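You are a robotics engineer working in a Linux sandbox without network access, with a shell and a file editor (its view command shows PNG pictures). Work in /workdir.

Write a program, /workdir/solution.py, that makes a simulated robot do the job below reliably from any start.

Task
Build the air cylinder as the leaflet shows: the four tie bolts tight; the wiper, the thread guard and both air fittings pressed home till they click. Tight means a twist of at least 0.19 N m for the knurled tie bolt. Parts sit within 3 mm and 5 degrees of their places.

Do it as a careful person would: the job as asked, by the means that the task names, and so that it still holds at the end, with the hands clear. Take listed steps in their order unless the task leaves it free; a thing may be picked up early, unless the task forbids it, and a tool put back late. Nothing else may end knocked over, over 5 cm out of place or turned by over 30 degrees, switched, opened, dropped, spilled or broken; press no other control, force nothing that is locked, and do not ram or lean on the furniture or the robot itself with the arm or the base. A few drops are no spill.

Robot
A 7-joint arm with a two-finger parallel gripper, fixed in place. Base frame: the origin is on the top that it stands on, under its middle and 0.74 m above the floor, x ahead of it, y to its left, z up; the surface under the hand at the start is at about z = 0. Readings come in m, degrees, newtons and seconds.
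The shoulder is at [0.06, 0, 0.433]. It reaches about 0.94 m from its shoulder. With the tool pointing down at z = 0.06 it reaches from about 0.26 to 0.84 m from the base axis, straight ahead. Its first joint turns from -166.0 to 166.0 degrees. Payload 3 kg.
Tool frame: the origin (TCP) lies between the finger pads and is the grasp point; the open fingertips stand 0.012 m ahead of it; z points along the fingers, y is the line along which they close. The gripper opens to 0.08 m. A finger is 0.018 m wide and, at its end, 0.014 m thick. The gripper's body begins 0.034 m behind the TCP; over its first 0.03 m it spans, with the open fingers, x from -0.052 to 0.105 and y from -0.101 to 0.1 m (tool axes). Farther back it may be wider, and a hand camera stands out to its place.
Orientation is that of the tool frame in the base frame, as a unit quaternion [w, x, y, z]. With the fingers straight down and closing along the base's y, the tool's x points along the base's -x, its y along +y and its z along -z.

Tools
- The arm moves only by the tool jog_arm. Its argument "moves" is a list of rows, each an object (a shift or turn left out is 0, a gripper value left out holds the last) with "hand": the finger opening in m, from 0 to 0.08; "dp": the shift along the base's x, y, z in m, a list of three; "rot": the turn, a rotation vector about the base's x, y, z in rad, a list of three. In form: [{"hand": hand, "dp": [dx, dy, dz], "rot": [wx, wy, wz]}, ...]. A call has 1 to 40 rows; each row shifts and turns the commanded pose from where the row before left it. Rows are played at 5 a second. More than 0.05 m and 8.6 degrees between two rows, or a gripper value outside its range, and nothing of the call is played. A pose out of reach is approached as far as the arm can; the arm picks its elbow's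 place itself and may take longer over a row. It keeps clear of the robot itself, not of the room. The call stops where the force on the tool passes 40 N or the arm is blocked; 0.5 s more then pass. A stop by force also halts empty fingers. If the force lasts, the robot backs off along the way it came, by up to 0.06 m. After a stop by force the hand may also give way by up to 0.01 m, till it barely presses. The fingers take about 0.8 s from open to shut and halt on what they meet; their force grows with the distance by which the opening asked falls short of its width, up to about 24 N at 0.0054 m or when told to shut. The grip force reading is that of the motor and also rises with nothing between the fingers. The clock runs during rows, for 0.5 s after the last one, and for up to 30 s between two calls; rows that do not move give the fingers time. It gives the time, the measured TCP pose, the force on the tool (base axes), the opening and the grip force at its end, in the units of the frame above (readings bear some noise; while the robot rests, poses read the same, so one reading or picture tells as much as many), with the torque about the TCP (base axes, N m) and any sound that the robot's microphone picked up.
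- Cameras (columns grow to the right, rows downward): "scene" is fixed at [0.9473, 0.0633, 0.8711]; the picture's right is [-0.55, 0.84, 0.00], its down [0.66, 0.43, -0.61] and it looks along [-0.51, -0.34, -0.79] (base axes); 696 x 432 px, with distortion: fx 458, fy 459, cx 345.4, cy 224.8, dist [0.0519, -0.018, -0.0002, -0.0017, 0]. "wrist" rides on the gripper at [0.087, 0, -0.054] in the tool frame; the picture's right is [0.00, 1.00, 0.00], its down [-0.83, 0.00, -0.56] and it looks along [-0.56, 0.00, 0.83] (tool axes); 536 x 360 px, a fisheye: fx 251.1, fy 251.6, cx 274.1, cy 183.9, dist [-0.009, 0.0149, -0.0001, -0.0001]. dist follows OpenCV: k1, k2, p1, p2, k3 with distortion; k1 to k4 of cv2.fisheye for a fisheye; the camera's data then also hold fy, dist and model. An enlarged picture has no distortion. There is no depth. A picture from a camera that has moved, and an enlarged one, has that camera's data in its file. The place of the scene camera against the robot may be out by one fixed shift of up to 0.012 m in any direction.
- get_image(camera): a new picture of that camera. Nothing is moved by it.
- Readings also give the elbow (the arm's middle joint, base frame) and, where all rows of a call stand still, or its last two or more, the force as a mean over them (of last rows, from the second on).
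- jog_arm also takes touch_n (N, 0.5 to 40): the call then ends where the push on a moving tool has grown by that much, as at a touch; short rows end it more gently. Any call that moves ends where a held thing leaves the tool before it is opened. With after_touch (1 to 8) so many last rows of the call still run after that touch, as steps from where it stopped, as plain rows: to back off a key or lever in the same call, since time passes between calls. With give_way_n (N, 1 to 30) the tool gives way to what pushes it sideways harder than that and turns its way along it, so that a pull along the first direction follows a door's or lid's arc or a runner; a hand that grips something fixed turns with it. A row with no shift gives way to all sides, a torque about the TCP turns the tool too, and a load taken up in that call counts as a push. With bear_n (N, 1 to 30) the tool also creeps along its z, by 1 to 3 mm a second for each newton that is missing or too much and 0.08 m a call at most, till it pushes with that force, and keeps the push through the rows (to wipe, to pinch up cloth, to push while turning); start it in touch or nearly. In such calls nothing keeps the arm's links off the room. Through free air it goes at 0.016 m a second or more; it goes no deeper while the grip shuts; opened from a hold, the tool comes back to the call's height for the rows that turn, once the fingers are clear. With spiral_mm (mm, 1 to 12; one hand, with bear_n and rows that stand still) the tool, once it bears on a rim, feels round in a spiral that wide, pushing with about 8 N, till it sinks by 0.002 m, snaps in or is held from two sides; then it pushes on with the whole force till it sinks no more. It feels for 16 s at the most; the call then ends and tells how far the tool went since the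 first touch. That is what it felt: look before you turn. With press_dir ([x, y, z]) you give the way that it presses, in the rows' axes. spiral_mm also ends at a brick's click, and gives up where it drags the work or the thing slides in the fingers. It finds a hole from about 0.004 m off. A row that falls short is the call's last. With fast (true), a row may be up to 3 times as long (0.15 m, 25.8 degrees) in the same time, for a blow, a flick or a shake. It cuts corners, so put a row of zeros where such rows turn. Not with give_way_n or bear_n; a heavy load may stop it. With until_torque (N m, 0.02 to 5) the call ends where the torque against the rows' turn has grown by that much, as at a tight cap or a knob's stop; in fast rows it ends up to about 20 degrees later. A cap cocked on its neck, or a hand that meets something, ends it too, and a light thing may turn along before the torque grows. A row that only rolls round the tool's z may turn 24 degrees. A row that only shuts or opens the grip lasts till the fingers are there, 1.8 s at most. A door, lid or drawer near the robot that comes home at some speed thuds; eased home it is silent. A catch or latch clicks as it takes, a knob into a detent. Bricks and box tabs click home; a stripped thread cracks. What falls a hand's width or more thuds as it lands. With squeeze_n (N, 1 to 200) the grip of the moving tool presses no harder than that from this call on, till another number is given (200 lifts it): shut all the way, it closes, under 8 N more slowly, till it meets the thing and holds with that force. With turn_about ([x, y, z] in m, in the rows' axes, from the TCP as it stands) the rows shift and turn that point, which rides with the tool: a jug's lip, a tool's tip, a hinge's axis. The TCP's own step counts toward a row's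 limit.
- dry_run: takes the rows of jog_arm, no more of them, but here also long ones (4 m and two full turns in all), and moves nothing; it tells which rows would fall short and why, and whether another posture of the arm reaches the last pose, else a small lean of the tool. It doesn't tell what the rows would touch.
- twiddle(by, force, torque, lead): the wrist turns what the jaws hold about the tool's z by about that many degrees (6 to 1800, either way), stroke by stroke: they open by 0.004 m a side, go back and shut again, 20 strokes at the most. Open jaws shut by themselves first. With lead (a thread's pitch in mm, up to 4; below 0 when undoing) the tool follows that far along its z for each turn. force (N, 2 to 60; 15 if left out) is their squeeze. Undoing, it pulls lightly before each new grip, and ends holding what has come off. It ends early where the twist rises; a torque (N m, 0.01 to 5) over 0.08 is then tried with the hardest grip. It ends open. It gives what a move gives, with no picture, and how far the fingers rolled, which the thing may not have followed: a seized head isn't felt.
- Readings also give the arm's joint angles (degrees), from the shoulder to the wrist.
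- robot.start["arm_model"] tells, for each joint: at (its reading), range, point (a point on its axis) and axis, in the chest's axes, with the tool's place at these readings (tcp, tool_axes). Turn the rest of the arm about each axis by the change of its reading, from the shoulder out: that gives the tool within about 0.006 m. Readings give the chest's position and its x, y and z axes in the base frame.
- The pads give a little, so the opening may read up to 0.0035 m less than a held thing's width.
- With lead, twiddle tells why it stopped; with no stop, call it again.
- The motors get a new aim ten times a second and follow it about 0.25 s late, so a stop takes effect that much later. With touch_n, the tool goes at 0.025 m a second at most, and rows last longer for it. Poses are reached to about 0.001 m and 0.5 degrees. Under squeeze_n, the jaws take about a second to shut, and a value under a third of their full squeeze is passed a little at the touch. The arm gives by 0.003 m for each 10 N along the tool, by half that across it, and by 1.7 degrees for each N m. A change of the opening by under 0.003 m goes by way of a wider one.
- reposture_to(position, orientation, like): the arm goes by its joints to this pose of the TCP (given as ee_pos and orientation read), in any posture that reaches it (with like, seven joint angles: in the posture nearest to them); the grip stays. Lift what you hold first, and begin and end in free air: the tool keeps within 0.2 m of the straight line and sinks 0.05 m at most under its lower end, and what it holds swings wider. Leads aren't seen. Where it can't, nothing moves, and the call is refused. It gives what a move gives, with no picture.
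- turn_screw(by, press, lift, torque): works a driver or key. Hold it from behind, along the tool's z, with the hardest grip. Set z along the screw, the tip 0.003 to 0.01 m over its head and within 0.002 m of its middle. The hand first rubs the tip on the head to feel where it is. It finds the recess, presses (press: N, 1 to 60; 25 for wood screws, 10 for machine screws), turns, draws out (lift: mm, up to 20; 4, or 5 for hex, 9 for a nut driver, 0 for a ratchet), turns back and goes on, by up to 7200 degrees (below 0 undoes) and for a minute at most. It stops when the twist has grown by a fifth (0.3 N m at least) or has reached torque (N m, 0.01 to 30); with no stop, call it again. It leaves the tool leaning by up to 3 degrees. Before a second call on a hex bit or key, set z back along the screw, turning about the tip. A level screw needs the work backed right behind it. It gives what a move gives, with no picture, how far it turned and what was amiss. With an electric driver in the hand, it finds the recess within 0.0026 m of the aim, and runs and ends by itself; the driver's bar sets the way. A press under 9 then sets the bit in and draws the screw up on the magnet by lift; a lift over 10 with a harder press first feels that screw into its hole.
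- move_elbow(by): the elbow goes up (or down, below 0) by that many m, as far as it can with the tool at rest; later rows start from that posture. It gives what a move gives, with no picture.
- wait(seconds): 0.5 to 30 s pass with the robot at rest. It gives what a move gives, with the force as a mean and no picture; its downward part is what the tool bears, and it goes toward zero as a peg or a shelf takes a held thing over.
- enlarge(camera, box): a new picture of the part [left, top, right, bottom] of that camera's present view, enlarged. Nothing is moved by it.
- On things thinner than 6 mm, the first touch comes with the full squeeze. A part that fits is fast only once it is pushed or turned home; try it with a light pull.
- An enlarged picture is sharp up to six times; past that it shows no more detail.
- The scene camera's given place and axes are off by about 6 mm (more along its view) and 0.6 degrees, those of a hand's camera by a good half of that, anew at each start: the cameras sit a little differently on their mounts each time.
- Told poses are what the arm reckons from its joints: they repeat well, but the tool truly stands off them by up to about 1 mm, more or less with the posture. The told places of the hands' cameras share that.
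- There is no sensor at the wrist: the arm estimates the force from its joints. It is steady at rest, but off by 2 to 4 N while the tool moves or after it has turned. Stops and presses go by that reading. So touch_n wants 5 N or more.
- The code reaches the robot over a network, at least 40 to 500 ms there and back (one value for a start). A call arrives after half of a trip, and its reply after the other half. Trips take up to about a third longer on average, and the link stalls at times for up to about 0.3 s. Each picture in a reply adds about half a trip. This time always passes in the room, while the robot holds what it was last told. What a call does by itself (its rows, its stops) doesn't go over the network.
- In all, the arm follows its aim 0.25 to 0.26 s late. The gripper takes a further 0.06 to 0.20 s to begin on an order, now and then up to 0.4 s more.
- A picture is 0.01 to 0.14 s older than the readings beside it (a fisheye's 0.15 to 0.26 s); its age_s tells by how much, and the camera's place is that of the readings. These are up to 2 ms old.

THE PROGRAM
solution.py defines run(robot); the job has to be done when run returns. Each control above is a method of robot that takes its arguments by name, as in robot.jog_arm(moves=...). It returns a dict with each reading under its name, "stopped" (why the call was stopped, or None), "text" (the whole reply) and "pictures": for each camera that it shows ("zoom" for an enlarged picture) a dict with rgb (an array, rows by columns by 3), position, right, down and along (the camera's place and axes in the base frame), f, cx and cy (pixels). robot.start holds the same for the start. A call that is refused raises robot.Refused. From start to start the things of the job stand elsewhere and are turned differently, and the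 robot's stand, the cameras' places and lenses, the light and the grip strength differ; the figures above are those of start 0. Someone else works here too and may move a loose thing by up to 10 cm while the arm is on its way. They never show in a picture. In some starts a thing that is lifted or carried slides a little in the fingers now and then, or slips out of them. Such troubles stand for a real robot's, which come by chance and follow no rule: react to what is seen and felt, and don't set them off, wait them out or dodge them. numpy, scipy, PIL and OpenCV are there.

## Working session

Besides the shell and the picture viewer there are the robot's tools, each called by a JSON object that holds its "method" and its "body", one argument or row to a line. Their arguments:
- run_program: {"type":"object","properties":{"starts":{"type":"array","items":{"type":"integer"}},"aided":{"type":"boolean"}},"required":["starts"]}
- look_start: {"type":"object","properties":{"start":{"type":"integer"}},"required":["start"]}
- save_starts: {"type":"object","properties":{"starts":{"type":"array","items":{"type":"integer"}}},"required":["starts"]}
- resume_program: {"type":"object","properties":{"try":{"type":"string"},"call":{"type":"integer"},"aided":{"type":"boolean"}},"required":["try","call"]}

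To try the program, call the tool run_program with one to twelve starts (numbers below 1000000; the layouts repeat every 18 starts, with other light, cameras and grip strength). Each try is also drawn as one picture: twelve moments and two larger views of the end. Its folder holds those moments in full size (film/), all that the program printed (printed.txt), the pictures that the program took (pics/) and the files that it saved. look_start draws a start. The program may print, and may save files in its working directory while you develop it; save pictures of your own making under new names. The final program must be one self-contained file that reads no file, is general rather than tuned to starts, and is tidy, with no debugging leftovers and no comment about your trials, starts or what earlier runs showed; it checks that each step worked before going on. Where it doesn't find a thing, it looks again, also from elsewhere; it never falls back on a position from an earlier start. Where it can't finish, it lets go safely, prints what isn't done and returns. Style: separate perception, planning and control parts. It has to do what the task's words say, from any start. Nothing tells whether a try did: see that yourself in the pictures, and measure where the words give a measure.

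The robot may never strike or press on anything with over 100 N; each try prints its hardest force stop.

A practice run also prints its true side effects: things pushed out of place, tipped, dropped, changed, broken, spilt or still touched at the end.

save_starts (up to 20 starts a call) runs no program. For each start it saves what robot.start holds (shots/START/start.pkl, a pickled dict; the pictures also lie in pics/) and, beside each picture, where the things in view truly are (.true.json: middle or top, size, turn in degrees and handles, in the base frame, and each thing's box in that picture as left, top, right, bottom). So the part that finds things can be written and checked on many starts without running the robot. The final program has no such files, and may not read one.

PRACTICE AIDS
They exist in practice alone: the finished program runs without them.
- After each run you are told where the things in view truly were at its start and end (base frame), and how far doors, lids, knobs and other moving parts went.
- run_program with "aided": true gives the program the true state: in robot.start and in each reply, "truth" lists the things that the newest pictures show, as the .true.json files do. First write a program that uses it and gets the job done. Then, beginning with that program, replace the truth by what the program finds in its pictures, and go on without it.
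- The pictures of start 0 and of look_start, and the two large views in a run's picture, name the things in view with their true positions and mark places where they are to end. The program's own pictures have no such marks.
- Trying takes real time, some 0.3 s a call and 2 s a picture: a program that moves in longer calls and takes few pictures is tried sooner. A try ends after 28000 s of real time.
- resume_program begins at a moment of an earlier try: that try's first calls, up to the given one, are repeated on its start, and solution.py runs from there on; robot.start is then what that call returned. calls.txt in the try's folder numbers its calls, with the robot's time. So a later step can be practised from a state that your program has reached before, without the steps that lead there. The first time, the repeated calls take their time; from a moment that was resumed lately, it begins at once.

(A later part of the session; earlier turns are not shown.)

```bash
cd /workdir && cat src/c_parts.py src/d_view.py
```

```text
BOLT_HOLES = ((34, 34), (-34, -34), (34, -34), (-34, 34))
PORT = (62, 0)
END_CAP = [(44, 16), (44, 39), (39, 44), (-39, 44), (-44, 39), (-44, -39), (-39, -44), (39, -44), (44, -39),
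           (44, -16), (80, -16), (80, 16)]


@dataclass(eq=False)
class Kind:
    """A kind of thing. Its own frame has its origin at the foot of its upright axis."""
    name: str
    shape: Shape
    colour: str = None
    face: tuple = (0, 0)  # radius and height (mm) of a circle on the face by which it is known
    level: float = 0.0  # the height (m) of its foot where it is laid out
    symmetry: int = 0  # the turn that leaves its looks the same; 0 for any
    sunk: bool = False  # whether it is laid out in a hole of the block
    reversible: bool = False

    def handier(self, hold):
        """A reversible part's top is whichever end is nearer to the hand."""
        return self.shape.flipped(hold) if self.reversible and hold[2, 2] > 0 else hold


BASE = Kind("base", Shape(
    Prism(END_CAP, 10, 36),
    bores=[*(drilling(hole, 3.25, 0.95, 36, 15) for hole in BOLT_HOLES), drilling(PORT, 5.15, 0.95, 36, 15),
           drilling((0, 0), 28.8, 1, 36, 27)]), "blue", (36, 36), symmetry=360)
STOP = Kind("yellow end stop", Shape(tube(15, 0, 14, 1.1)), "yellow", (10, 14), reversible=True)
SEAL = Kind("barrel seal", Shape(tube(28.2, 22, 4.4, 0.75)), "black", (25, 4.4), level=0.010, reversible=True)
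ROD = Kind("piston rod", Shape(Lathe(
    [(0, 0), (23.2, 0), (24.7, 1.5), (24.7, 3.4), (24.7, 6.6), (24.7, 13.4), (24.7, 16.6), (24.7, 18.5), (23.2, 20),
     (8, 20), (8, 134.1), (6.8, 135.3), (5.8, 135.3), (5.8, 148.5), (4.8, 149.5), (0, 149.5)])), "grey", (17, 20))
SENSOR_RING = Kind("sensor ring", Shape(tube(21, 8.3, 9, 1)), "green", (15, 9), reversible=True)
SPACER = Kind("stroke spacer", Shape(tube(13, 8.3, 18, 1)), "white", (10.7, 18), reversible=True)
BUMPER = Kind("bumper ring", Shape(tube(16, 8.3, 10, 1)), "orange", (12, 10), reversible=True)
BARREL = Kind("cylinder barrel", Shape(tube(28.5, 25.1, 90, 0.85)), "grey", (26.8, 90), reversible=True)
HEAD = Kind("cylinder head", Shape(
    Prism(END_CAP, 7, 25), Lathe([(0, 0), (23.8, 0), (24.8, 1), (24.8, 7.5), (18, 7.5), (18, 25), (18, 40), (17, 41), (0, 41)]),
    bores=[*(drilling(hole, 3.45, 1.2, 25, 6) for hole in BOLT_HOLES), drilling(PORT, 5.15, 0.95, 25, 10),
           drilling((0, 0), 11.15, 1, 41, -1)]), "blue", (32, 25), symmetry=360)
BOLT_THREAD = (2.9, 18.5)
BOLT = Kind("tie bolt", Shape(Lathe(
    [(0, 0), (2.2, 0), (2.9, 0.7), BOLT_THREAD, (2.9, 115), (6.3, 115), (6.3, 129), (12.4, 129), (12.4, 145), (0, 145)])),
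    "black", (8, 145), level=0.005, sunk=True)
BUSH = Kind("bronze rod bush", Shape(Lathe(
    [(8.25, 0), (10, 0), (11, 1), (11, 20), (15, 20), (15, 27.4), (14.4, 28), (8.85, 28), (8.25, 27.4)])),
    "bronze", (11.7, 28))
WIPER = Kind("rod wiper", Shape(Lathe(
    [(18.3, 0), (21.45, 0), (22, 0.55), (22, 17.15), (21.15, 18), (9.15, 18), (8.5, 17.35), (8.5, 15), (18.3, 15)])),
    "black", (15, 18))
GUARD = Kind("red thread guard", Shape(Lathe(
    [(0, 16), (6, 16), (6, 0), (8.8, 0), (9.5, 0.7), (9.5, 18.4), (7.9, 20), (0, 20)])), "red", (5, 20))
FITTING = Shape(Lathe(
    [(2.9, 0), (4.2, 0), (5, 0.8), (5, 11), (8.5, 11), (8.5, 23), (8.5, 31), (7.5, 32), (3.8, 32), (2.9, 31.1)]))
YELLOW_FITTING = Kind("yellow air fitting", FITTING, "yellow", (5.7, 32), level=0.029, sunk=True)
GREEN_FITTING = Kind("green air fitting", FITTING, "green", (5.7, 32), level=0.029, sunk=True)

FIXTURE = Kind("fixture", Shape(box(-64, 89, -94, 94, 0, 10), box(-12, 12, 44, 75, 10, 24), box(-12, 12, -75, -44, 10, 24)))
BLOCK = Kind("bolt block", Shape(box(-115, 115, -50, 50, 0, 40)), "wood", (20, 40), symmetry=180)
SEAL_REST = Kind("seal rest", Shape(box(-40, 40, -20, 20, 0, 3), box(-40, 40, 12, 20, 3, 10), box(-40, 40, -20, -12, 3, 10)),
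                 "white", (10, 10), symmetry=180)
LEAFLET = Kind("leaflet", Shape(box(-303, 0, -215, 215, -2, 0)))
LEAFLET_LEAN = 60
WALL = Kind("wall", Shape(box(-1, 0, -450, 450, 0, 700)))
STAND = Kind("robot's stand", Shape(
    box(-205, 147, -127, 217, 66, 101), Lathe([(0, 100), (30, 100), (30, 800), (0, 800)], (-160, 180)),
    Lathe([(0, 100), (106, 100), (106, 130), (106, 155), (106, 180), (106, 205), (88, 290), (120, 380), (120, 500), (0, 500)],
          (60, 0)), grain=12))
FINGER = Shape(box(-9.7, 9.7, 0, 15.5, -7, 12.7), box(-11.5, 11.5, 0, 22, -17, -6), box(-12, 12, 0, 27, -34, -16))
PAD_MIDDLE = (0, 0, 0.006)


@dataclass
class Step:
    """One part of the leaflet: where it goes and how it is handled. Lengths are in mm."""
    kind: Kind
    mate: Kind  # what it is aimed by
    seat: tuple  # where its foot comes to rest, in the mate's frame
    width: float  # its width where it is gripped
    grip: tuple  # the heights on it of the fingertips and of the top of the gripped stretch
    gates: tuple  # the heights over its seat at which it meets a rim
    pitches: tuple = (0,)  # leans of the hand with which it can be put in, the best first
    release: float = 0.0  # the height over its seat below which the hand cannot follow it
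    slack: float = 1.8  # how far short of that it may stop
    headroom: float = 22.0  # how far over the first rim it is aimed
    overhang: float = 0.0  # how far ahead of the pads' middle it is held
    yaw: float = 0.0
    clicks: bool = False


STEPS = (
    Step(STOP, BASE, (0, 0, 22.3), 30, (10, 14), (5,), release=4.5, slack=2.5),
    Step(SEAL, BASE, (0, 0, 27.3), 56.4, (1.7, 4.4), (9,), release=7.5, slack=2.5),
    Step(ROD, BASE, (0, 0, 36), 16, (112, 134), (0,)),
    Step(SENSOR_RING, ROD, (0, 0, 20.3), 42, (2, 9), (115.3,), release=87, slack=15),
    Step(SPACER, ROD, (0, 0, 29.5), 26, (7, 18), (106.3,), release=73, slack=15),
    Step(BUMPER, ROD, (0, 0, 47.5), 32, (2, 10), (88.3,), release=60, slack=15),
    Step(BARREL, BASE, (0, 0, 31.6), 57, (66, 90), (33.4, 24.4, 4.4), pitches=(-52, -48, -60), slack=2.2),
    Step(HEAD, BASE, (0, 0, 114.8), 36, (31, 41), (57, 7), yaw=90),
    *(Step(BOLT, HEAD, (*hole, -84.8), 24.8, (132.5, 145), (109.8, 6.2)) for hole in BOLT_HOLES),
    Step(BUSH, HEAD, (0, 0, 21), 30, (21.5, 28), (36, 20)),
    Step(WIPER, HEAD, (0, 0, 34), 44, (4, 18), (7.5,), clicks=True),
    Step(GUARD, HEAD, (0, 0, 57.1), 19, (6, 20), (13.6,), clicks=True),
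    Step(YELLOW_FITTING, HEAD, (*PORT, 14), 17, (17, 32), (11,), clicks=True),
    Step(GREEN_FITTING, BASE, (*PORT, 25), 17, (19, 32), (11,), pitches=(-57, -63, -69, -75), headroom=10, overhang=4.5, clicks=True),
)
BOLT_TRAVEL = 6.08  # mm of thread from where a bolt comes to rest in its hole to where it is tight
BOLT_PITCH = 1.0
BOLT_SINK = 0.95


# ======================================================================================
# Perception
# ======================================================================================

def slopes_of(rgb):
    even = 4.6 * (rgb + 5.0) ** 0.8
    return [cv2.Sobel(even, -1, *order, scale=1 / 8) for order in ((1, 0), (0, 1))]


def contrast_across(gx, gy, nx, ny):
    across, along = gx * nx + gy * ny, gx * ny - gy * nx
    return np.sqrt(np.maximum((across * across - 3 * along * along).sum(-1), 0))


def edge_weight(contrast):
    """Near 1 for a clear edge, near 0 for grain."""
    return contrast ** 2 / (contrast ** 2 + 6.0 ** 2)


class View:
    """An undistorted picture, the poses of tool and camera, and what is known to block the sight."""

    def __init__(self, picture, tool, mount, blockers=()):
        self.rgb = cv2.GaussianBlur(np.asarray(picture["rgb"], np.float32), (0, 0), 0.8)
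        self.size = np.array(self.rgb.shape[1::-1])
        self.focal, self.centre = picture["f"], np.array([picture["cx"], picture["cy"]])
        self.tool, self.pose, self.blockers = tool, tool @ mount, list(blockers)
        self.slopes = slopes_of(self.rgb)

    @property
    def eye(self):
        return self.pose[:3, 3]

    def project(self, points):
        local = (np.asarray(points) - self.eye) @ self.pose[:3, :3]
        return self.focal * local[..., :2] / np.maximum(local[..., 2:], 1e-4) + self.centre

    def on_level(self, pixel, z):
        ray = self.pose[:3, :3] @ np.r_[(np.asarray(pixel) - self.centre) / self.focal, 1.0]
        return self.eye + ray * (z - self.eye[2]) / min(ray[2], -1e-3)

    def pixel_size(self, point):
        return max(float((point - self.eye) @ self.pose[:3, 2]), 0.02) / self.focal

    def covers(self, pixels, margin=3):
        return np.all((pixels > margin) & (pixels < self.size - 1 - margin), axis=-1)

    def sees(self, points, blockers=()):
        seen = self.covers(self.project(points))
        for shape, pose in [*self.blockers, *blockers]:
            back = inverse(pose)
            seen[seen] = ~shape.hides(apply(back, self.eye), apply(back, points[seen]))
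        return seen

    @staticmethod
    def sample(image, pixels):
        return cv2.remap(image, np.float32(pixels), None, cv2.INTER_LINEAR, borderMode=cv2.BORDER_REPLICATE)

    def colours(self, points):
        return self.sample(self.rgb, self.project(points)[None])[0]

    def contrast(self, pixels, normals):
        """How strong an edge runs at pixels (n, m, 2) across the normals (n, 2)."""
        slopes = (self.sample(slope, pixels) for slope in self.slopes)
        return contrast_across(*slopes, *np.float32(normals.T[:, :, None, None])) * self.covers(pixels, 1)


class Trace:
    """The edges of a shape as one view should show them, and their match with that view."""

    def __init__(self, view, shape, pose, blockers=(), count=60):
        spacing = max(2 * np.pi * min(shape.reach, 0.025) / count, 2 * view.pixel_size(pose[:3, 3]))
        points, tangents, outline = shape.visible_edges(apply(inverse(pose), view.eye), spacing)
        seen = view.sees(apply(pose, points), blockers)
        self.view, self.share = view, float(seen.mean())
        self.points, self.tangents = points[seen], tangents[seen]
        self.weights = np.where(outline[seen], 1.0, 0.4)

    def lay_out(self, pose):
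        """The edge points in the room and in the picture, and the edges' normals there."""
        points = apply(pose, self.points)
        pixels = self.view.project(points)
        along = unit(self.view.project(apply(pose, self.points + 1e-4 * self.tangents)) - pixels)
        return points, pixels, np.c_[-along[:, 1], along[:, 0]]

    def match(self, pose, window):
        """For each edge point: where it is, how its picture moves across the edge when it is
        shifted, how far off (px) the nearest edge in the picture lies, and how good that is."""
        points, pixels, normals = self.lay_out(pose)
        offsets = np.arange(-np.ceil(2.5 * window) - 1, np.ceil(2.5 * window) + 2)
        contrast = self.view.contrast(pixels[:, None] + normals[:, None] * offsets[:, None], normals)
        left, mid, right = contrast[:, :-2], contrast[:, 1:-1], contrast[:, 2:]
        peak = (mid > left) & (mid >= right)
        where = offsets[1:-1] + peak * 0.5 * (right - left) / np.maximum(2 * mid - left - right, 1e-6)
        nearness = peak * np.exp(-0.5 * (where / window) ** 2)
        best = np.arange(len(points)), np.argmax(nearness * mid / (mid + 20.0), axis=1)
        moved = self.view.project(points[:, None] + 1e-5 * np.eye(3)) - pixels[:, None]
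        slope = np.einsum("nij,nj->ni", moved, normals) / 1e-5
        return points, slope, where[best], nearness[best] * edge_weight(mid[best])

    def scores(self, pose, shifts):
        """The share of the edges that the picture bears out, for each shift of the pose."""
        points, _, normals = self.lay_out(pose)
        contrast = self.view.contrast(self.view.project(points[:, None] + shifts), normals)
        return self.weights @ edge_weight(contrast) / self.weights.sum()


@dataclass
class Fit:
    pose: np.ndarray
    support: float = 0.0  # the share of its edges in sight that the pictures bear out
    share: float = 0.0  # the share of its edges that nothing hides
    evidence: float = 0.0  # grows with the number of edges that are borne out


def refine(views, shape, pose, freedom, blockers=(), pivot=(0, 0, 0), windows=(3, 2, 1.5, 1, 1), prior=None):
    """Draws the shape's edges onto those of the views. freedom is a 6 x n matrix whose columns
    are the shifts and turns (about pivot) by which the pose may plausibly differ from prior."""
    traces = [Trace(view, shape, pose, blockers, 100) for view in views]
    traces = [trace for trace in traces if len(trace.points) >= 8]
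    if not traces:
        return Fit(pose)
    prior = pose if prior is None else prior
    change = np.r_[apply(pose, pivot) - apply(prior, pivot), to_rotvec(pose[:3, :3] @ prior[:3, :3].T)]
    amounts = np.linalg.lstsq(freedom, change, rcond=None)[0]
    for window in np.repeat(windows, 2):
        matrix, vector = np.eye(len(amounts)), -amounts
        for trace in traces:
            points, slope, offset, quality = trace.match(pose, window)
            jacobian = np.c_[slope, np.cross(points - apply(pose, pivot), slope)] @ freedom
            weighted = jacobian.T * (quality * trace.weights * 0.5)
            matrix, vector = matrix + weighted @ jacobian, vector + weighted @ offset
        step = np.linalg.solve(matrix, vector)
        amounts, pose = amounts + step, nudged(pose, freedom @ step, pivot)
    borne = sum(trace.match(pose, 1.3)[3] @ trace.weights for trace in traces)
    total = sum(trace.weights.sum() for trace in traces)
    return Fit(pose, borne / total, max(trace.share for trace in traces), borne - 0.35 * total)


def freedom_of(shift=(0, 0, 0), angle=(0, 0, 0), axes=np.eye(3)):
    """The freedom to shift (m) along and to turn (degrees) about the given axes."""
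    spread = np.r_[shift, np.radians(angle)]
    return (np.kron(np.eye(2), axes) * spread)[:, spread > 0]


def slide(view, shape, pose, reach, axes=np.eye(3)[:2], blockers=()):
    """The shift of the pose, by up to reach along one or two axes, that fits the view best."""
    trace = Trace(view, shape, pose, blockers, 40)
    if len(trace.points) < 8:
        return Fit(pose)
    count = int(min(np.ceil(reach / (1.5 * view.pixel_size(apply(pose, shape.middle)))), 900 ** (1 / len(axes))))
    steps = np.linspace(-reach, reach, 2 * count + 1)
    shifts = np.array(list(itertools.product(steps, repeat=len(axes)))) @ axes
    scores = trace.scores(pose, shifts)
    return Fit(shifted(pose, shifts[np.argmax(scores)]), float(scores.max()), trace.share)
```

```bash
cd /workdir && cat src/e_search.py src/f_bench.py
```

```text
class Overhead:
    """A view redrawn as if its camera looked straight down, as maps of its edges by direction."""

    DIRECTIONS = 12
    BORDER = 200

    def __init__(self, view, ignored=()):
        centre = view.on_level(view.size / 2, 0.0)
        self.eye, self.cell = view.eye, max(view.pixel_size(centre), 0.8 * MM)
        corners = np.array([view.on_level(view.size * corner, 0.0) for corner in np.ndindex(2, 2)])
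        corners = np.clip(corners, centre - 350 * self.cell, centre + 350 * self.cell)
        x, y = np.meshgrid(*(np.arange(corners[:, i].min(), corners[:, i].max(), self.cell) for i in (0, 1)))
        self.grid = np.dstack([x, y, 0 * x])
        pixels = view.project(self.grid)
        slopes, covered = slopes_of(view.sample(view.rgb, pixels)), np.uint8(view.covers(pixels))
        for shape, pose in ignored:
            outline = cv2.convexHull(np.int32(self.cells_of(apply(pose, shape.cloud))))
            cv2.polylines(cv2.fillConvexPoly(covered, outline, 0), [outline], True, 0, 5)
        self.maps = []
        for angle in np.arange(self.DIRECTIONS) * np.pi / self.DIRECTIONS:
            weight = edge_weight(contrast_across(*slopes, float(np.cos(angle)), float(np.sin(angle))) / 2)
            self.maps.append(np.pad(np.uint16(255 * cv2.GaussianBlur(weight, (0, 0), 0.7) * covered), self.BORDER))

    def cells_of(self, points):
        """The columns and rows at which points appear."""
        rays = points - self.eye
        return ((self.eye + rays * self.eye[2] / np.maximum(-rays[:, 2:], 0.01) - self.grid[0, 0]) / self.cell)[:, :2]

    def match(self, patterns, count):
        """Slides patterns of edges over the maps. Each has a yaw, the rows and columns where it holds, and its
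        points' offsets and tangents. Returns the points on the table and the yaws of the best matches."""
        best, best_yaw = np.zeros(self.grid.shape[:2], np.uint16), np.zeros(self.grid.shape[:2])
        for yaw, tile, offsets, tangents in patterns:
            score = np.zeros_like(best[tile])
            corners = np.clip(np.round(offsets).astype(int), -self.BORDER, self.BORDER) + self.BORDER
            directions = np.round((np.arctan2(tangents[:, 1], tangents[:, 0]) / np.pi + 0.5) * self.DIRECTIONS).astype(int)
            for (x, y), direction in zip(corners + (tile[1].start, tile[0].start), directions % self.DIRECTIONS):
                score += self.maps[direction][y:y + score.shape[0], x:x + score.shape[1]]
            best_yaw[tile][score > best[tile]] = yaw
            best[tile] = np.maximum(best[tile], score)
        for _ in range(count):
            row, col = np.unravel_index(np.argmax(best), best.shape)
            yield self.grid[row, col], best_yaw[row, col]
            cv2.circle(best, (int(col), int(row)), 10, 0, -1)

    def search(self, kind, count):
        """The upright poses at which the rims of that kind's face are best borne out."""
        rims, whole = kind.shape.rims(kind.face[1] * MM), (slice(0, None), slice(0, None))
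        nearer = 1 - (kind.level + kind.face[1] * MM) / self.eye[2]
        patterns = ((yaw, whole, rims[:, :3] @ turn("z", yaw)[:2].T * MM / nearer / self.cell, rims[:, 3:] @ turn("z", yaw).T)
                    for yaw in np.arange(0, max(kind.symmetry, 1), min(4.0, 0.2 / kind.shape.radius)))
        return [at_height(frame(turn("z", yaw), self.eye + (point - self.eye) * nearer), kind.level)
                for point, yaw in self.match(patterns, count)]

    def search_resting(self, kind, rest, count):
        """The poses, like rest but for place and heading, at which that kind's edges are best borne out."""
        shape, height = kind.shape, apply(rest, kind.shape.middle)[2]
        turns = int(np.ceil(shape.reach / 0.003)) + 2 if kind.symmetry or 20 < tilt(rest) < 160 else 0
        sectors = np.linspace(0, 360, 8 * turns, endpoint=False).reshape(8, -1) if turns else np.zeros((1, 1))

        def pose_at(point, yaw):
            return frame(turn("z", yaw), (point + (self.eye - point) * height / self.eye[2]) * (1, 1, 0)) @ rest

        def patterns():
            rows, cols = (np.array_split(np.arange(size), size // 130 + 1) for size in self.grid.shape[:2])
            for row, col, yaws in itertools.product(rows, cols, sectors):
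                tile, centre = (slice(row[0], row[-1] + 1), slice(col[0], col[-1] + 1)), (int(row.mean()), int(col.mean()))
                eye = apply(inverse(pose_at(self.grid[centre], yaws.mean())), self.eye)
                points, tangents, outline = shape.visible_edges(eye, shape.reach / 10)
                ranks = np.cumsum(1 + 2 * outline)
                chosen = np.searchsorted(ranks, np.linspace(1, ranks[-1], 71))
                for yaw in yaws:
                    pose = pose_at(self.grid[centre], yaw)
                    a, b = (self.cells_of(apply(pose, (points + step * tangents)[chosen])) for step in (0, 1e-4))
                    yield yaw, tile, a - centre[::-1], b - a

        return [pose_at(point, yaw) for point, yaw in self.match(patterns(), count)]


def tool_of(reply):
    return frame(Rotation.from_quat(np.roll(reply["orientation"], -1)).as_matrix(), reply["ee_pos"])


def camera_of(picture):
    axes = np.array([picture["right"], picture["down"], picture["along"]]).T
    return frame(Rotation.from_matrix(axes).as_matrix(), picture["position"])


def fingers_of(tool, opening):
    return [(FINGER, tool @ frame(turn("z", side)) @ frame(None, (0, opening / 2, 0))) for side in (0, 180)]


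class Camera:
    """The wrist camera and its place on the tool."""

    def __init__(self, robot):
        picture = robot.start["pictures"]["wrist"]
        self.robot, self.focal = robot, picture["f"]
        self.centre, self.size = np.array([picture["cx"], picture["cy"]]), np.array(picture["rgb"].shape[1::-1])
        self.told_mount = inverse(tool_of(robot.start)) @ camera_of(picture)
        self.mount = self.told_mount

    def take(self, tool, opening, point, radius):
        """An enlarged view of all that lies within radius of point."""
        x, y, z = local = apply(inverse(tool @ self.mount), point)
        middle = self.centre + self.focal * np.arctan2(np.hypot(x, y), z) * unit((x, y))
        half = int(np.clip(self.focal * np.arctan(radius / norm(local)), 40, self.size.min() / 2 - 1))
        left, top = np.clip(np.round(middle) - half, 0, self.size - 2 * half - 1).astype(int).tolist()
        picture = self.robot.enlarge(camera="wrist", box=[left, top, left + 2 * half, top + 2 * half])["pictures"]["zoom"]
        tool = frame(camera_of(picture)[:3, :3] @ self.told_mount[:3, :3].T, tool[:3, 3])
        return View(picture, tool, self.mount, fingers_of(tool, opening))

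    def calibrate(self, sightings):
        """Corrects the mount from (view, pose of the base) pairs. Returns the base's true pose
        and how far the sightings then disagree."""
        top = (0, 0, BASE.shape.height)

        def base_of(x):
            return frame(turn("z", x[8]), (x[6], x[7], 0.0))

        def misses(x):
            rows = []
            for view, pose in sightings:
                seen, base = view.tool @ nudged(self.told_mount, x[:6]) @ inverse(view.pose) @ pose, base_of(x)
                rows += [(apply(seen, top) - apply(base, top)) / MM,
                         np.degrees(to_rotvec(seen[:3, :3] @ base[:3, :3].T)) * (1.5, 1.5, 3)]
            return np.concatenate([*rows, x[:3] / MM / 30, np.degrees(x[3:6]) / 5])

        first = sightings[0][1]
        result = optimize.least_squares(misses, [*np.zeros(6), *first[:2, 3], heading(first)], loss="soft_l1", f_scale=0.5)
        self.mount = nudged(self.told_mount, result.x[:6])
        return base_of(result.x), float(np.std(result.fun)) * MM


HUES = {"red": (-15, 10), "orange": (10, 23), "bronze": (23, 34), "yellow": (34, 65), "green": (100, 170),
        "blue": (190, 230), "wood": (12, 45)}
SHADES = {"black": (0, 0.8), "grey": (0.6, 9), "white": (1.15, 9)}
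CLEAR_FIT, FAIR_FIT = 0.6, 0.45


@dataclass(eq=False)
class Thing:
    kind: Kind
    pose: np.ndarray = None
    support: float = 0.0  # how well it was seen there; 0 when it has since been missed
    loose: bool = True
    astray: bool = False  # whether it may lie otherwise than it was laid out
    run: float = 0.0  # how far (mm) a bolt has been turned down its thread

    @property
    def body(self):
        return self.kind.shape, self.pose

    @property
    def middle(self):
        return apply(self.pose, self.kind.shape.middle)


class Bench:
    """What is known of the things on the bench, and how views add to it."""

    def __init__(self):
        self.base, self.fixture, self.leaflet, self.wall = (Thing(kind, loose=False) for kind in (BASE, FIXTURE, LEAFLET, WALL))
        self.parts = [Thing(step.kind) for step in STEPS]
        self.things = [Thing(STAND, np.eye(4), loose=False), self.base, self.fixture, self.leaflet, self.wall,
                       Thing(BLOCK), *self.parts, Thing(SEAL_REST)]
        self.table_colour = np.ones(3)

    def thing(self, kind):
        return next(thing for thing in self.things if thing.kind is kind)

    def bodies(self, *without):
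        return [thing.body for thing in self.things if thing.pose is not None and thing not in without]

    def floor(self, *without):
        """The height above which no loose thing is met, wherever it may have been put."""
        tops = [thing.kind.level + thing.kind.shape.height for thing in self.things if thing.loose and thing not in without]
        return max(tops) + 0.025

    def settle(self):
        """Things that have gone astray and are not yet found are taken to have fallen straight down."""
        for thing in self.parts:
            if thing.astray and not thing.support and thing.pose is not None:
                thing.pose = raised(thing.pose, -apply(thing.pose, thing.kind.shape.cloud)[:, 2].min())

    def set_base(self, pose):
        self.base.pose = self.fixture.pose = pose
        self.set_leaflet(pose @ frame(turn("y", LEAFLET_LEAN), (-0.2, 0, 0)))

    def set_leaflet(self, pose):
        """The leaflet stands before a wall, so the arm stays on this side of it."""
        self.leaflet.pose = pose
        behind = apply(inverse(self.base.pose), pose[:3, 3])[0] - 0.21
        self.wall.pose = self.base.pose @ frame(None, (behind, 0, 0))

    def has_colour(self, view, kind, pose):
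        around = np.linspace(0, 2 * np.pi, 24, endpoint=False)
        radius, height = kind.face
        points = np.c_[radius * np.cos(around), radius * np.sin(around), height + 0 * around] * MM
        colour = np.median(view.colours(apply(pose, points)), axis=0) / self.table_colour
        hue, saturation, value = cv2.cvtColor(np.float32([[colour]]), cv2.COLOR_RGB2HSV)[0, 0]
        if kind.colour in HUES:
            low, high = HUES[kind.colour]
            return saturation > 0.22 and (hue - low) % 360 <= high - low
        low, high = SHADES[kind.colour]
        return saturation * min(value, 1) < 0.2 and low <= value <= high

    def fit(self, view, thing, pose, reach=0.0):
        """The thing's pose near the given one, standing on the same level."""
        kind, others = thing.kind, self.bodies(thing)
        if reach:
            pose = slide(view, kind.shape, pose, reach, blockers=others).pose
        lean = 0.15 if kind is BOLT else 0
        freedom = freedom_of((0.004, 0.004, 0.0004), (lean, lean, 2 if kind.symmetry or thing.astray else 0))
        return refine([view], kind.shape, pose, freedom, others, (0, 0, kind.face[1] * MM), (3, 2, 1.5, 1))

    def find_base(self, view):
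        self.table_colour = np.median(view.rgb[::4, ::4].reshape(-1, 3), axis=0)
        fits = [fit_base(view, pose) for pose in Overhead(view).search(BASE, 3)]
        fits = [fit for fit in fits if fit.support * fit.share > CLEAR_FIT]
        fits = [fit for fit in fits if slide(view, FIXTURE.shape, fit.pose, 0.003, blockers=[(BASE.shape, fit.pose)]).support > FAIR_FIT]
        if not fits:
            return False
        best = max(fits, key=lambda fit: fit.support * fit.share)
        self.set_base(frame(turn("z", heading(best.pose)), (*best.pose[:2, 3], 0.0)))
        return True

    def find_leaflet(self, view):
        guess = self.leaflet.pose
        poses = [nudged(guess, (*guess[:3, 1] * aside, 0, 0, np.radians(yaw))) for aside in (-0.09, 0.09) for yaw in range(-10, 11)]
        best = max((slide(view, LEAFLET.shape, pose, 0.09) for pose in poses), key=lambda fit: fit.support)
        best = refine([view], LEAFLET.shape, best.pose, freedom_of((0.01, 0.01, 0.003), (1, 1, 2)), windows=(6, 4, 3, 2, 1))
        if best.support > FAIR_FIT:
            self.set_leaflet(best.pose)
        return best.support > FAIR_FIT

    def notice(self, view, content=CLEAR_FIT):
        """Checks the loose things that a wide view should show, and searches it for those that are
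        not known as well as content."""
        loose = [thing for thing in self.things if thing.loose]
        for thing in loose:
            if thing.support and view.covers(view.project(thing.middle), 20):
                fit = self.fit(view, thing, thing.pose, 0.004)
                if fit.share > 0.7 and fit.support < 0.38:
                    thing.support = 0.0
        upright = [thing for thing in loose if not thing.astray]
        wanted = dict.fromkeys(thing.kind for thing in upright if thing.support < content)
        overhead = Overhead(view) if wanted else None
        for kind in wanted:
            alike = [thing for thing in upright if thing.kind is kind]
            for pose in overhead.search(kind, 4 + 2 * len(alike)):
                if self.has_colour(view, kind, pose):
                    self.consider(view, alike, pose)

    def consider(self, view, alike, pose):
        """Takes the pose for one of several like things, if it is better founded than what is known."""
        def is_there(other):
            return other.pose is not None and norm(other.pose[:3, 3] - pose[:3, 3]) < 0.02

        thing = min(alike, key=lambda other: (not is_there(other), other.support))
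        fit = self.fit(view, thing, pose)
        support = fit.support * min(fit.share / 0.75, 1.0)
        rivals = [other.support if other.loose else 1.0 for other in (self.base, *self.parts) if is_there(other)]
        if support > max(thing.support, FAIR_FIT, *rivals):
            thing.pose, thing.support = at_height(fit.pose, pose[2, 3]), support

    def search_astray(self, view, thing):
        """Fits of a thing that may lie any way up, and on other things too; the best first."""
        kind, fits = thing.kind, []
        known = [other for other in (self.leaflet, *self.parts) if other is not thing and (other.support or not other.loose)]
        overhead = Overhead(view, [other.body for other in known])
        rests = [rest for rest in kind.shape.rests if not (kind.reversible and tilt(rest) > 135)]
        for rest, level in itertools.product(rests, (0.004, 0.038)):
            for pose in overhead.search_resting(kind, raised(rest, level), 6):
                middle = apply(pose, kind.shape.middle)
                rise = self.ground_level(middle) - level
                pose = shifted(pose, (view.eye - middle) * rise / (view.eye - middle)[2])
                if abs(rise) < 0.012 and self.has_colour(view, kind, pose @ frame(None, (0, 0, -1.5 * MM))):
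                    fits.append(self.fit(view, thing, pose, 0.002))
        return sorted((fit for fit in fits if fit.support > 0.4 and fit.share > 0.4), key=lambda fit: -fit.evidence)

    def ground_level(self, point):
        """The height of the surface that a thing would lie on there."""
        for thing in (self.thing(BLOCK), self.base, self.fixture):
            shape = thing.kind.shape
            if thing.pose is not None and shape.solids[0].area.contains(*apply(inverse(thing.pose), point)[:2] / MM):
                return shape.solids[0].top * MM
        return 0.0


def triangulate(views, shape, pose, others):
    """The pose in all six freedoms, from two views, of a shape that the first one shows at pose."""
    sight = unit(apply(pose, shape.middle) - views[0].eye)
    axis = unit(np.cross(sight, pose[:3, 2]))
    poses = [nudged(pose, np.r_[0, 0, 0, axis * np.radians(angle)], shape.middle) for angle in range(-20, 21, 4)]
    guess = max((slide(views[1], shape, pose, 0.02, sight[None], others) for pose in poses), key=lambda fit: fit.support)
    freedom = freedom_of((0.004, 0.004, 0.004), (4, 4, 4))
    fits = [refine(views, shape, start, freedom, others, shape.middle, (6, 4, 3, 2, 1.5, 1)) for start in (pose, guess.pose)]
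    return max(fits, key=lambda fit: fit.evidence)


def fit_base(view, pose):
    freedom = freedom_of((0.01, 0.01, 0.01), (1, 1, 2))
    return refine([view], BASE.shape, pose, freedom, pivot=(0, 0, BASE.shape.height), windows=(5, 4, 3, 2, 1.5, 1, 1))


def fit_held(view, shape, hold, others, swivel):
    """The pose of a held shape that was at hold in the tool's frame, and may since have slid
    between the pads and turned between them by up to swivel."""
    pose, axes = view.tool @ hold, view.tool[:3, :3]
    pivot = apply(inverse(hold), PAD_MIDDLE)
    freedom = freedom_of((0.002, 0.0005, 0.002), (0.7, 3, 1), axes)
    best = Fit(pose)
    for angle in sorted(range(-swivel, swivel + 1, 6), key=abs):
        guess = nudged(pose, np.r_[0, 0, 0, np.radians(angle) * axes[:, 1]], pivot)
        guess = slide(view, shape, guess, 0.006 if angle else 0.003, axes.T[[0, 2]], others).pose
        fit = refine([view], shape, guess, freedom, others, pivot, (8, 5, 3, 2, 1.5, 1))
        best = max(best, fit, key=lambda fit: fit.support)
        if best.support > CLEAR_FIT:
            break
    return best


def fit_thread(view, pose):
    """A held bolt's lean toward the camera hardly shows in its outline, so it is read from where
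    the dark shank gives way to the bright thread. Returns the corrected pose, or None."""
    across, knob = view.tool[:3, 1], apply(inverse(pose) @ view.tool, PAD_MIDDLE) * UP
    facing, (radius, height) = heading(inverse(pose) @ view.tool), BOLT_THREAD
    arc = np.array([turn("z", facing + aside) @ (radius, 0, height) for aside in range(-40, 41, 10)]) * MM
    poses = [nudged(pose, np.r_[0, 0, 0, angle * across], knob) for angle in np.radians(np.arange(-15, 20, 0.05))]
    red = view.sample(view.rgb, view.project([apply(leant, arc) for leant in poses]))[..., 0].mean(1)
    rise = 12 * ndimage.gaussian_filter1d(np.log(red + 10), 4, order=1)
    steps = np.flatnonzero((rise > 0.14) & (rise == ndimage.maximum_filter1d(rise, 41)))
    return poses[steps[0]] if len(steps) else None
```

```bash
cd /workdir && cat src/g_kin.py src/h_plan.py src/i_grasp.py src/k_arm.py
```

```text
# ======================================================================================
# Planning
# ======================================================================================

TOOL_DOWN = np.diag([-1.0, 1.0, -1.0])


def tool_pose(point, yaw, pitch=0.0):
    """The tool at point. Its camera looks toward yaw, and the fingers lean that way by pitch."""
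    return frame(turn("z", yaw) @ turn("y", -pitch) @ TOOL_DOWN, point)


def tool_yaw(pose):
    return float(np.degrees(np.arctan2(-pose[0, 1], pose[1, 1])))


def tool_pitch(pose):
    return float(np.degrees(np.arctan2(-pose[2, 0], -pose[2, 2])))


class Kinematics:
    """The arm as robot.start describes it."""

    def __init__(self, start):
        model, chest = start["arm_model"], np.array(start["chest position"])
        self.zero, self.limits = np.array(model["at"]), np.array(model["range"])
        self.points, self.axes = np.array(model["point"]) + chest, unit(model["axis"])
        self.tool = frame(tool_of(start)[:3, :3], model["tcp"] + chest)
        self.shoulder = self.points[0]

    def bearing(self, point):
        return float(np.degrees(np.arctan2(point[1] - self.shoulder[1], point[0] - self.shoulder[0])))

    def distance(self, point):
        return norm((np.asarray(point) - self.shoulder)[:2])

    def forward(self, joints):
        """The tool's pose, and a point and the direction of each joint's axis."""
        rotation, shift, points, axes = np.eye(3), np.zeros(3), [], []
        for point, axis, angle in zip(self.points, self.axes, np.radians(joints - self.zero)):
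            points.append(rotation @ point + shift)
            axes.append(rotation @ axis)
            rotation = rotation @ from_rotvec(axis * angle)
            shift = points[-1] - rotation @ point
        return frame(rotation, shift) @ self.tool, np.array(points), np.array(axes)

    def solve(self, pose, seed=None, swivel=0.0, margin=3.0):
        """Joint angles for the pose, or None if it is out of reach. The elbow leans aside as it does
        in seed or, without one, by swivel."""
        low, high = self.limits[:, 0] + margin, self.limits[:, 1] - margin
        if seed is None:
            bearing, middle = self.bearing(pose[:3, 3] - 0.2 * pose[:3, 2]), self.limits[6].mean()
            seed = [bearing, 25, swivel, 125, 0, 30, middle + wrap(bearing - tool_yaw(pose) - middle)]
        joints = np.clip(seed, low, high)
        for step in range(40):
            tool, points, axes = self.forward(joints)
            miss = np.r_[pose[:3, 3] - tool[:3, 3], 0.3 * cv2.Rodrigues(pose[:3, :3] @ tool[:3, :3].T)[0][:, 0]]
            if step > 6 and norm(miss) < 2e-4:
                return joints
            jacobian = np.c_[np.cross(axes, tool[:3, 3] - points), 0.3 * axes].T
            pull = np.array([0, 0, 1.0, 0, 0.3, 0, 0]) * (2e-3 if step < 7 else 0.0)
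            matrix = jacobian.T @ jacobian + np.diag(pull + 2e-5 + 0.01 * norm(miss))
            change = np.degrees(np.linalg.solve(matrix, jacobian.T @ miss - pull * np.radians(joints - seed)))
            joints = np.clip(joints + change * min(1.0, 30.0 / (np.abs(change).max() + 1e-9)), low, high)
        return None




@dataclass
class Stance:
    pose: np.ndarray
    joints: np.ndarray


def box_gap(points, boxes):
    """The least distance of points from boxes (n, 3, 2), by the axis along which it is widest."""
    gaps = np.maximum(boxes[:, None, :, 0] - points, points - boxes[:, None, :, 1])
    return float(gaps.max(-1).min(initial=1.0))


def box_corners(boxes):
    return np.array([corner for sides in boxes for corner in itertools.product(*sides)])


def segment_gap(points, a, b):
    share = np.clip((points - a) @ (b - a) / norm(b - a) ** 2, 0, 1)
    return float(np.linalg.norm(points - a - share[:, None] * (b - a), axis=1).min(initial=1.0))


class Space:
    """The room that obstacles leave to the arm, for one opening of the hand and one load."""

    BODY = np.array([[(-22, 21), (-101, 101), (-46, -33)], [(-23, 26), (-102, 104), (-78, -46)],
                     [(-23, 35), (-102, 104), (-125, -78)], [(-52, -22), (-17, 17), (-82, -43)],
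                     [(76, 98), (-14, 14), (-66, -45)], [(76, 110), (-14, 14), (-82, -55)],
                     [(26, 85), (-10, 10), (-98, -66)], [(-44, 46), (-44, 44), (-210, -100)],
                     [(-35, 35), (-90, 0), (-155, -112)]]) * MM
    BODY_CORNERS = box_corners(BODY)
    BODY_MARGIN = 0.005
    FREE_AIR = 0.022
    EASY_REACH = 0.5

    def __init__(self, kinematics, obstacles, opening, load=None):
        self.kinematics, self.load = kinematics, load
        self.points = np.vstack([apply(pose, shape.cloud) for shape, pose in obstacles])
        self.fingers = np.array([[(-wide, wide), sorted((side * opening / 2 / MM, side * (opening / 2 / MM + thick))), span]
                                 for wide, thick, span in ((9, 15, (-6, 12)), (10, 21, (-17, -6)), (11, 26, (-34, -17)))
                                 for side in (-1, 1)]) * MM
        if load:
            self.load_box = np.c_[load[0].low, load[0].high][None] * MM

    def stance(self, pose, seed=None):
        """The arm at pose with its links clear, near seed if that is given; or None."""
        for swivel in (0, 20, -20, 40, -40) if seed is None else (0,):
            joints = self.kinematics.solve(pose, seed, swivel)
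            if joints is None and not swivel:
                break
            if joints is not None and self.arm_gap(joints) > (0.004 if seed is None else 0):
                return Stance(pose, joints)
        return None

    def lowest(self, pose):
        corners = [self.BODY_CORNERS, box_corners(self.fingers[:2])]
        if self.load:
            corners.append(apply(self.load[1], box_corners(self.load_box)))
        return float(apply(pose, np.vstack(corners))[:, 2].min())

    def hand_gap(self, pose):
        """The clearance of the hand; its body has to keep farther off than its fingers."""
        local = apply(inverse(pose), self.points)
        local = local[np.all(np.abs(local - (0.02, 0, -0.1)) < 0.18, axis=1)]
        gap = min(box_gap(local, self.BODY), apply(pose, self.BODY_CORNERS)[:, 2].min()) - self.BODY_MARGIN
        return min(gap, box_gap(local, self.fingers))

    def arm_gap(self, joints):
        tool, points, axes = self.kinematics.forward(joints)
        elbow, wrist = points[3], points[4]
        near = self.points[self.points[:, 2] > min(elbow[2], wrist[2]) - 0.2]
        bulge = wrist + 0.075 * axes[5]
        links = ((elbow, wrist), (wrist, apply(tool, (0, 0, -0.207))), (wrist - 0.03 * axes[5], bulge),
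                 (bulge, bulge + 0.2 * unit(elbow - wrist)), (elbow - 0.06 * axes[3], elbow + 0.06 * axes[3]),
                 (points[2], points[2] - 0.06 * axes[2]))
        return min(wrist[2], bulge[2], *(segment_gap(near, *link) for link in links)) - 0.062

    def load_gap(self, pose):
        return box_gap(apply(inverse(pose @ self.load[1]), self.points), self.load_box) if self.load else 1.0

    def gap(self, stance):
        return min(self.hand_gap(stance.pose), self.arm_gap(stance.joints), self.load_gap(stance.pose))

    def line_is_clear(self, a, b):
        """Whether a straight shift keeps its distance, or at least the distance that it starts with."""
        shift = b.pose[:3, 3] - a.pose[:3, 3]
        poses = [shifted(a.pose, share * shift) for share in np.linspace(0, 1, int(norm(shift) / 0.012) + 2)]
        for gap in (self.hand_gap, self.load_gap):
            least = min(gap(a.pose) - MM, 0.008)
            if any(gap(pose) < least for pose in poses[1:]):
                return False
        return True

    def swing_is_clear(self, a, b, floor):
        for share in np.linspace(0, 1, int(np.abs(b.joints - a.joints).max() / 4) + 3):
            joints = a.joints + share * (b.joints - a.joints)
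            pose = self.kinematics.forward(joints)[0]
            if self.lowest(pose) < floor - 0.015 or self.gap(Stance(pose, joints)) < self.FREE_AIR:
                return False
        return True

    def way_up(self, start, floor):
        """Stances, joined by straight lines, from start to where hand and load are above floor."""
        rise = floor - self.lowest(start.pose)
        if rise < 2 * MM:
            return [start]
        point = start.pose[:3, 3]
        bearing = self.kinematics.bearing(point) + (0 if self.kinematics.distance(point) < self.EASY_REACH else 180)
        backward = tool_yaw(start.pose) + (180 if tool_pitch(start.pose) > 0 else 0)
        for length in (0, 0.02, 0.04, 0.07, 0.1, 0.14, 0.18, 0.23):
            for way in (*(bearing + swerve for swerve in (0, 35, -35, 70, -70)), backward) if length else (0,):
                aside = length * turn("z", way)[:, 0]
                top = self.stance(shifted(start.pose, aside + rise * UP), start.joints)
                if top is None:
                    continue
                for across, up in ((0.5, 0.5), (0.5, 0.08), (1, 0.3), (0, 0.4)) if length else ((0, 0.5),):
                    via = self.stance(shifted(start.pose, across * aside + up * rise * UP), start.joints)
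                    if via and self.line_is_clear(start, via) and self.line_is_clear(via, top):
                        return [start, top] if across == up or not length else [start, via, top]
        return None

    def route(self, start, goal, floor):
        """The way up from start and the way down to goal, whose tops a swing by the joints links."""
        for height in np.arange(floor, 0.36, 0.035):
            up, down = self.way_up(start, height), self.way_up(goal, height)
            if up and down and self.swing_is_clear(up[-1], down[-1], floor):
                return up, down[::-1]
        return None

    def viewpoints(self, mount, point, distance, floor, joints, yaws=range(0, 360, 30)):
        """Stances from which the camera sees point from that distance, the handiest first.
        They look down at a slant, since flat faces glare when they are seen square on."""
        options = []
        for yaw, pitch in itertools.product(yaws, (0, 15, 30)):
            sight = tool_pose((0, 0, 0), yaw, pitch + 20)[:3, 2]
            pose = tool_pose(point - distance * sight, yaw, pitch) @ frame(None, -mount[:3, 3])
            stance = self.stance(raised(pose, max(floor - self.lowest(pose), 0)))
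            if stance and self.kinematics.distance(pose[:3, 3]) > 0.3:
                options.append((effort(joints, stance.joints) + 4 * pitch, stance))
        for _, stance in sorted(options, key=lambda option: option[0]):
            eye = apply(stance.pose, mount[:3, 3])
            if self.gap(stance) > self.FREE_AIR and not STAND.shape.hides(eye, np.array([point]))[0]:
                yield stance


def effort(a, b):
    return float(np.abs(a - b) @ (0.5, 0.5, 0.3, 0.3, 0.2, 0.2, 0.25))


PAD = np.array([(x, 0, z) for x in np.linspace(-9, 9, 19) for z in np.linspace(-5.5, 12, 18)]) * MM
PITCHES = (0, 10, -10, 18, -20, 25, -30, 32, -38, -43, -48, -56)


def grasp_pose(step, pose, yaw, pitch):
    """The tool's pose, for about that yaw and pitch, with the pads' contact centred on the part's axis."""
    shape, (tips, top) = step.kind.shape, np.array(step.grip) * MM
    ground = apply(pose, shape.cloud)[:, 2].min() + 1.2 * MM
    if tilt(pose) > 135:
        pose, tips, top = shape.flipped(pose), 1.5 * MM, shape.height - tips + 1.5 * MM
    axes, axis = tool_pose((0, 0, 0), yaw, pitch)[:3, :3], pose[:3, 2]
    axes = aligning(axes[:, 1], unit(axes[:, 1] - axis * (axis @ axes[:, 1]))) @ axes
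    pad = PAD @ axes.T @ pose[:3, :3]
    contact = pad[pad[:, 2] <= pad[:, 2].min() + top - tips].mean(0) + step.overhang * MM * axes[:, 2] @ pose[:3, :3]
    tool = frame(axes, apply(pose, (-contact[0], -contact[1], tips - pad[:, 2].min())))
    return raised(tool, max(ground - apply(tool, PAD)[:, 2].min(), 0.0))


def pitch_of(hold):
    """The pitch at which the hand holds the part upright."""
    return float(np.degrees(np.arctan2(-hold[0, 2], -hold[2, 2])))


def opening_for(step):
    return min(step.width * MM + 0.014, 0.08)


def best_stances(space, poses, joints, least_gap=0.5 * MM):
    """The stances for those (pose, cost) options that are in reach and clear, the best first."""
    options = []
    for pose, cost in poses:
        gap = space.hand_gap(pose)
        stance = space.stance(pose) if gap > least_gap else None
        if stance:
            slack = np.abs(space.kinematics.limits - stance.joints[:, None]).min()
            cost += effort(joints, stance.joints) + 10 * max(15 - gap / MM, 0) + 8 * max(15 - slack, 0)
            options.append((cost + abs(stance.joints[2]), stance))
    return [stance for _, stance in sorted(options, key=lambda option: option[0])]


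def grasps(space, step, pose, joints):
    """Stances that grip a part at pose; those with which it is best put in come first."""
    if 30 < tilt(pose) < 150:
        along = np.degrees(np.arctan2(pose[1, 2], pose[0, 2]))
        yaws = [(along, 0), (along + 180, 0)]
    elif step.kind.symmetry:
        yaws = [(heading(pose) + yaw, abs(wrap(2 * yaw + 180))) for yaw in range(0, 360, 15)]
    else:
        yaws = [(yaw, 0) for yaw in range(0, 360, 10)]
    groups = {}
    for pitch, (yaw, cost) in itertools.product({*step.pitches, *PITCHES}, yaws):
        tool = grasp_pose(step, pose, yaw, pitch)
        misfits = wrap(pitch_of(step.kind.handier(inverse(tool) @ pose)) - np.array(step.pitches))
        groups.setdefault(round(min(np.abs(misfits) / 4 + np.arange(len(misfits)))), []).append((tool, cost))
    for misfit in sorted(groups):
        yield from best_stances(space, groups[misfit], joints)


def placings(space, kind, seat, hold, joints):
    """Stances that put a part, held at hold in the tool's frame, at seat; last of all those that only just fit."""
    facing = tool_yaw(seat @ inverse(hold)) - heading(seat)
    for spacing, least_gap in ((15, 0.5 * MM), (1.5, -2 * MM)):
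        spins = [0] if kind.symmetry else np.arange(0, 360, spacing) - facing
        yield from best_stances(space, [(seat @ frame(turn("z", spin)) @ inverse(hold), 0) for spin in spins], joints, least_gap)


def free_spot(space, base, near):
    """A point on the table, well within reach, that has room all round."""
    def merit(point):
        room = np.linalg.norm((space.points - point)[:, :2], axis=1).min()
        return min(room, 0.15) - 0.5 * max(abs(space.kinematics.distance(point) - 0.48) - 0.08, 0) - 0.03 * norm(point - near)

    grid = itertools.product(np.arange(-0.12, 0.25, 0.03), np.arange(-0.45, 0.46, 0.03), [0.0])
    return max(apply(base, list(grid)), key=merit)


def set_downs(space, kind, hold, spot, joints):
    """Stances that put a held part down at spot: upright if it stands well and the hand can
    hold it nearly so, or else on its side."""
    for wanted in (90,) if kind.sunk else (0, 90):
        options = []
        for yaw, pitch in itertools.product(range(0, 360, 30), range(-56, 41, 4)):
            tool = tool_pose(spot, yaw, pitch)
            misfit = abs(tilt(tool @ hold) - wanted)
            if misfit < (45 if wanted else 18):
                points = apply(tool @ hold, kind.shape.cloud)
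                options.append((shifted(tool, spot - (*points.mean(0)[:2], points[:, 2].min())), 25 * misfit))
        yield from best_stances(space, options, joints)


def standoff(space, beside, thing, grasp):
    """The stance just before a grasp, from which the hand goes straight to it; None if there is no room.
    beside is the space without the thing."""
    points = apply(thing.pose, thing.kind.shape.cloud) - grasp.pose[:3, 3]
    for back in (-grasp.pose[:3, 2], UP):
        between = np.abs(points @ np.cross(back, grasp.pose[:3, 1])) < 0.015
        stance = space.stance(shifted(grasp.pose, back * (0.034 + max(points[between] @ back))), grasp.joints)
        if stance and space.gap(stance) > 0 and beside.line_is_clear(grasp, stance):
            return stance
    return None


# ======================================================================================
# Control
# ======================================================================================

class Setback(Exception):
    """A step did not go as planned."""


class Hindered(Setback):
    """The arm could not go where it was sent."""


class Slipped(Setback):
    """The held part has left the hand."""


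class Arm:
    """The arm's moves and its last readings. Its joints stick a little, so moves are reckoned
    from the commanded pose (aim) and not from the measured one."""

    STILL = {"rot": [0.0, 0.0, 0.0]}

    def __init__(self, robot):
        self.robot, self.kinematics = robot, Kinematics(robot.start)
        self.gripping, self.clicks = False, 0
        self.note(robot.start)

    def note(self, reply, aim=None, at_rest=False):
        """Takes in a reply. Returns why the call was stopped, or None."""
        self.reply, self.at_rest = reply, at_rest
        self.pose, self.joints, self.opening = tool_of(reply), np.array(reply["joint angles"]), reply["opening"]
        self.aim = self.pose if aim is None or reply["stopped"] else aim
        self.clicks += len(re.findall(r"^heard.*(?:click|snap)", reply["text"], re.MULTILINE))
        if self.gripping and self.opening < 0.004:
            self.gripping = False
            raise Slipped("it slipped out of the fingers")
        return reply["stopped"]

    @property
    def stance(self):
        return Stance(self.aim, self.joints)

    def rest(self):
        if not self.at_rest:
            self.note(self.robot.wait(seconds=0.5), self.aim, True)

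    def path(self, poses, hand=None, **options):
        """Goes through the poses, five a second. Returns why it was stopped, or None."""
        poses = [self.aim, *poses]
        rows = [{"dp": (b - a)[:3, 3].tolist(), "rot": to_rotvec(b[:3, :3] @ a[:3, :3].T).tolist()} for a, b in zip(poses, poses[1:])]
        if hand is not None:
            rows[0]["hand"] = float(hand)
        stopped = self.note(self.robot.jog_arm(moves=[*rows, self.STILL], **options), poses[-1], True)
        if stopped and "on the row's line" in stopped:
            way = unit(poses[-1][:3, 3] - poses[0][:3, 3])
            self.aim = shifted(poses[-1], way * (way @ (self.pose - poses[-1])[:3, 3]))
        return stopped

    def line(self, goal, speed=0.2, **options):
        """Moves straight to goal. Returns why it was stopped, or None."""
        change = np.r_[(goal - self.aim)[:3, 3], to_rotvec(goal[:3, :3] @ self.aim[:3, :3].T)]
        count = int(np.clip(np.ceil(max(norm(change[:3]) / (0.2 * speed), norm(change[3:]) / 0.1)), 1, 39))
        return self.path([nudged(self.aim, change * row / count) for row in range(1, count + 1)], **options)

    def move(self, goal, speed=0.2, **options):
        """Moves straight to goal through free air."""
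        self.expect(goal, self.line(goal, min(speed, 0.12) if self.gripping else speed, **options))

    def swing(self, stance):
        """Goes by the joints; a swing that is refused as too wide is made in halves."""
        orientation = np.roll(Rotation.from_matrix(stance.pose[:3, :3]).as_quat(), 1)
        try:
            reply = self.robot.reposture_to(
                position=stance.pose[:3, 3].tolist(), orientation=orientation.tolist(), like=stance.joints.tolist())
        except self.robot.Refused as refusal:
            if np.abs(stance.joints - self.joints).max() < 20:
                raise Hindered(f"the arm found no way ({refusal})") from None
            halfway = (self.joints + stance.joints) / 2
            self.swing(Stance(self.kinematics.forward(halfway)[0], halfway))
            self.swing(stance)
        else:
            self.expect(stance.pose, self.note(reply, stance.pose))

    def expect(self, pose, stopped):
        if stopped or norm(pose[:3, 3] - self.pose[:3, 3]) > 0.012:
            self.aim = self.pose
            raise Hindered(f"the arm fell short ({stopped or 'out of reach'})")

    def lower(self, goal, rims):
        """Sinks to goal till it touches, slowly where it passes rims (heights over goal)."""
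        height, heights = self.aim[2, 3] - goal[2, 3], []
        while height > 0 or not heights:
            free = min((height - rim - 0.003 for rim in rims if height > rim - 0.0025), default=1.0)
            height = max(height - np.clip(free, 0.0015, 0.045), 0.0)
            heights.append(height)
        return self.path([raised(goal, height) for height in heights], touch_n=7)

    def press(self, depth, force):
        """Pushes straight down, slowly, by depth or till the push has grown by force."""
        return self.line(raised(self.aim, -depth), 0.005, touch_n=force)

    def open_hand(self, opening):
        self.gripping = False
        self.note(self.robot.jog_arm(moves=[{"hand": float(opening)}, self.STILL]), self.aim, True)

    def shut_hand(self):
        self.open_hand(0.0)
        self.gripping = self.opening >= 0.004

    def screw(self, angle, torque):
        """Turns the bolt between the fingers by angle at most. Returns how far the fingers turned,
        and the twist (N m) at which they stopped, or 0 if the bolt still runs freely."""
        self.gripping = False
        stopped = self.note(self.robot.twiddle(by=float(angle), torque=torque, lead=BOLT_PITCH)) or ""
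        slip = re.search(r"at about ([\d.]+) N m", stopped)
        if stopped and not slip and "twist" not in stopped:
            raise Setback(f"the bolt could not be turned ({stopped})")
        return self.reply.get("fingers rolled", 0.0), float(slip[1]) if slip else torque * bool(stopped)
```

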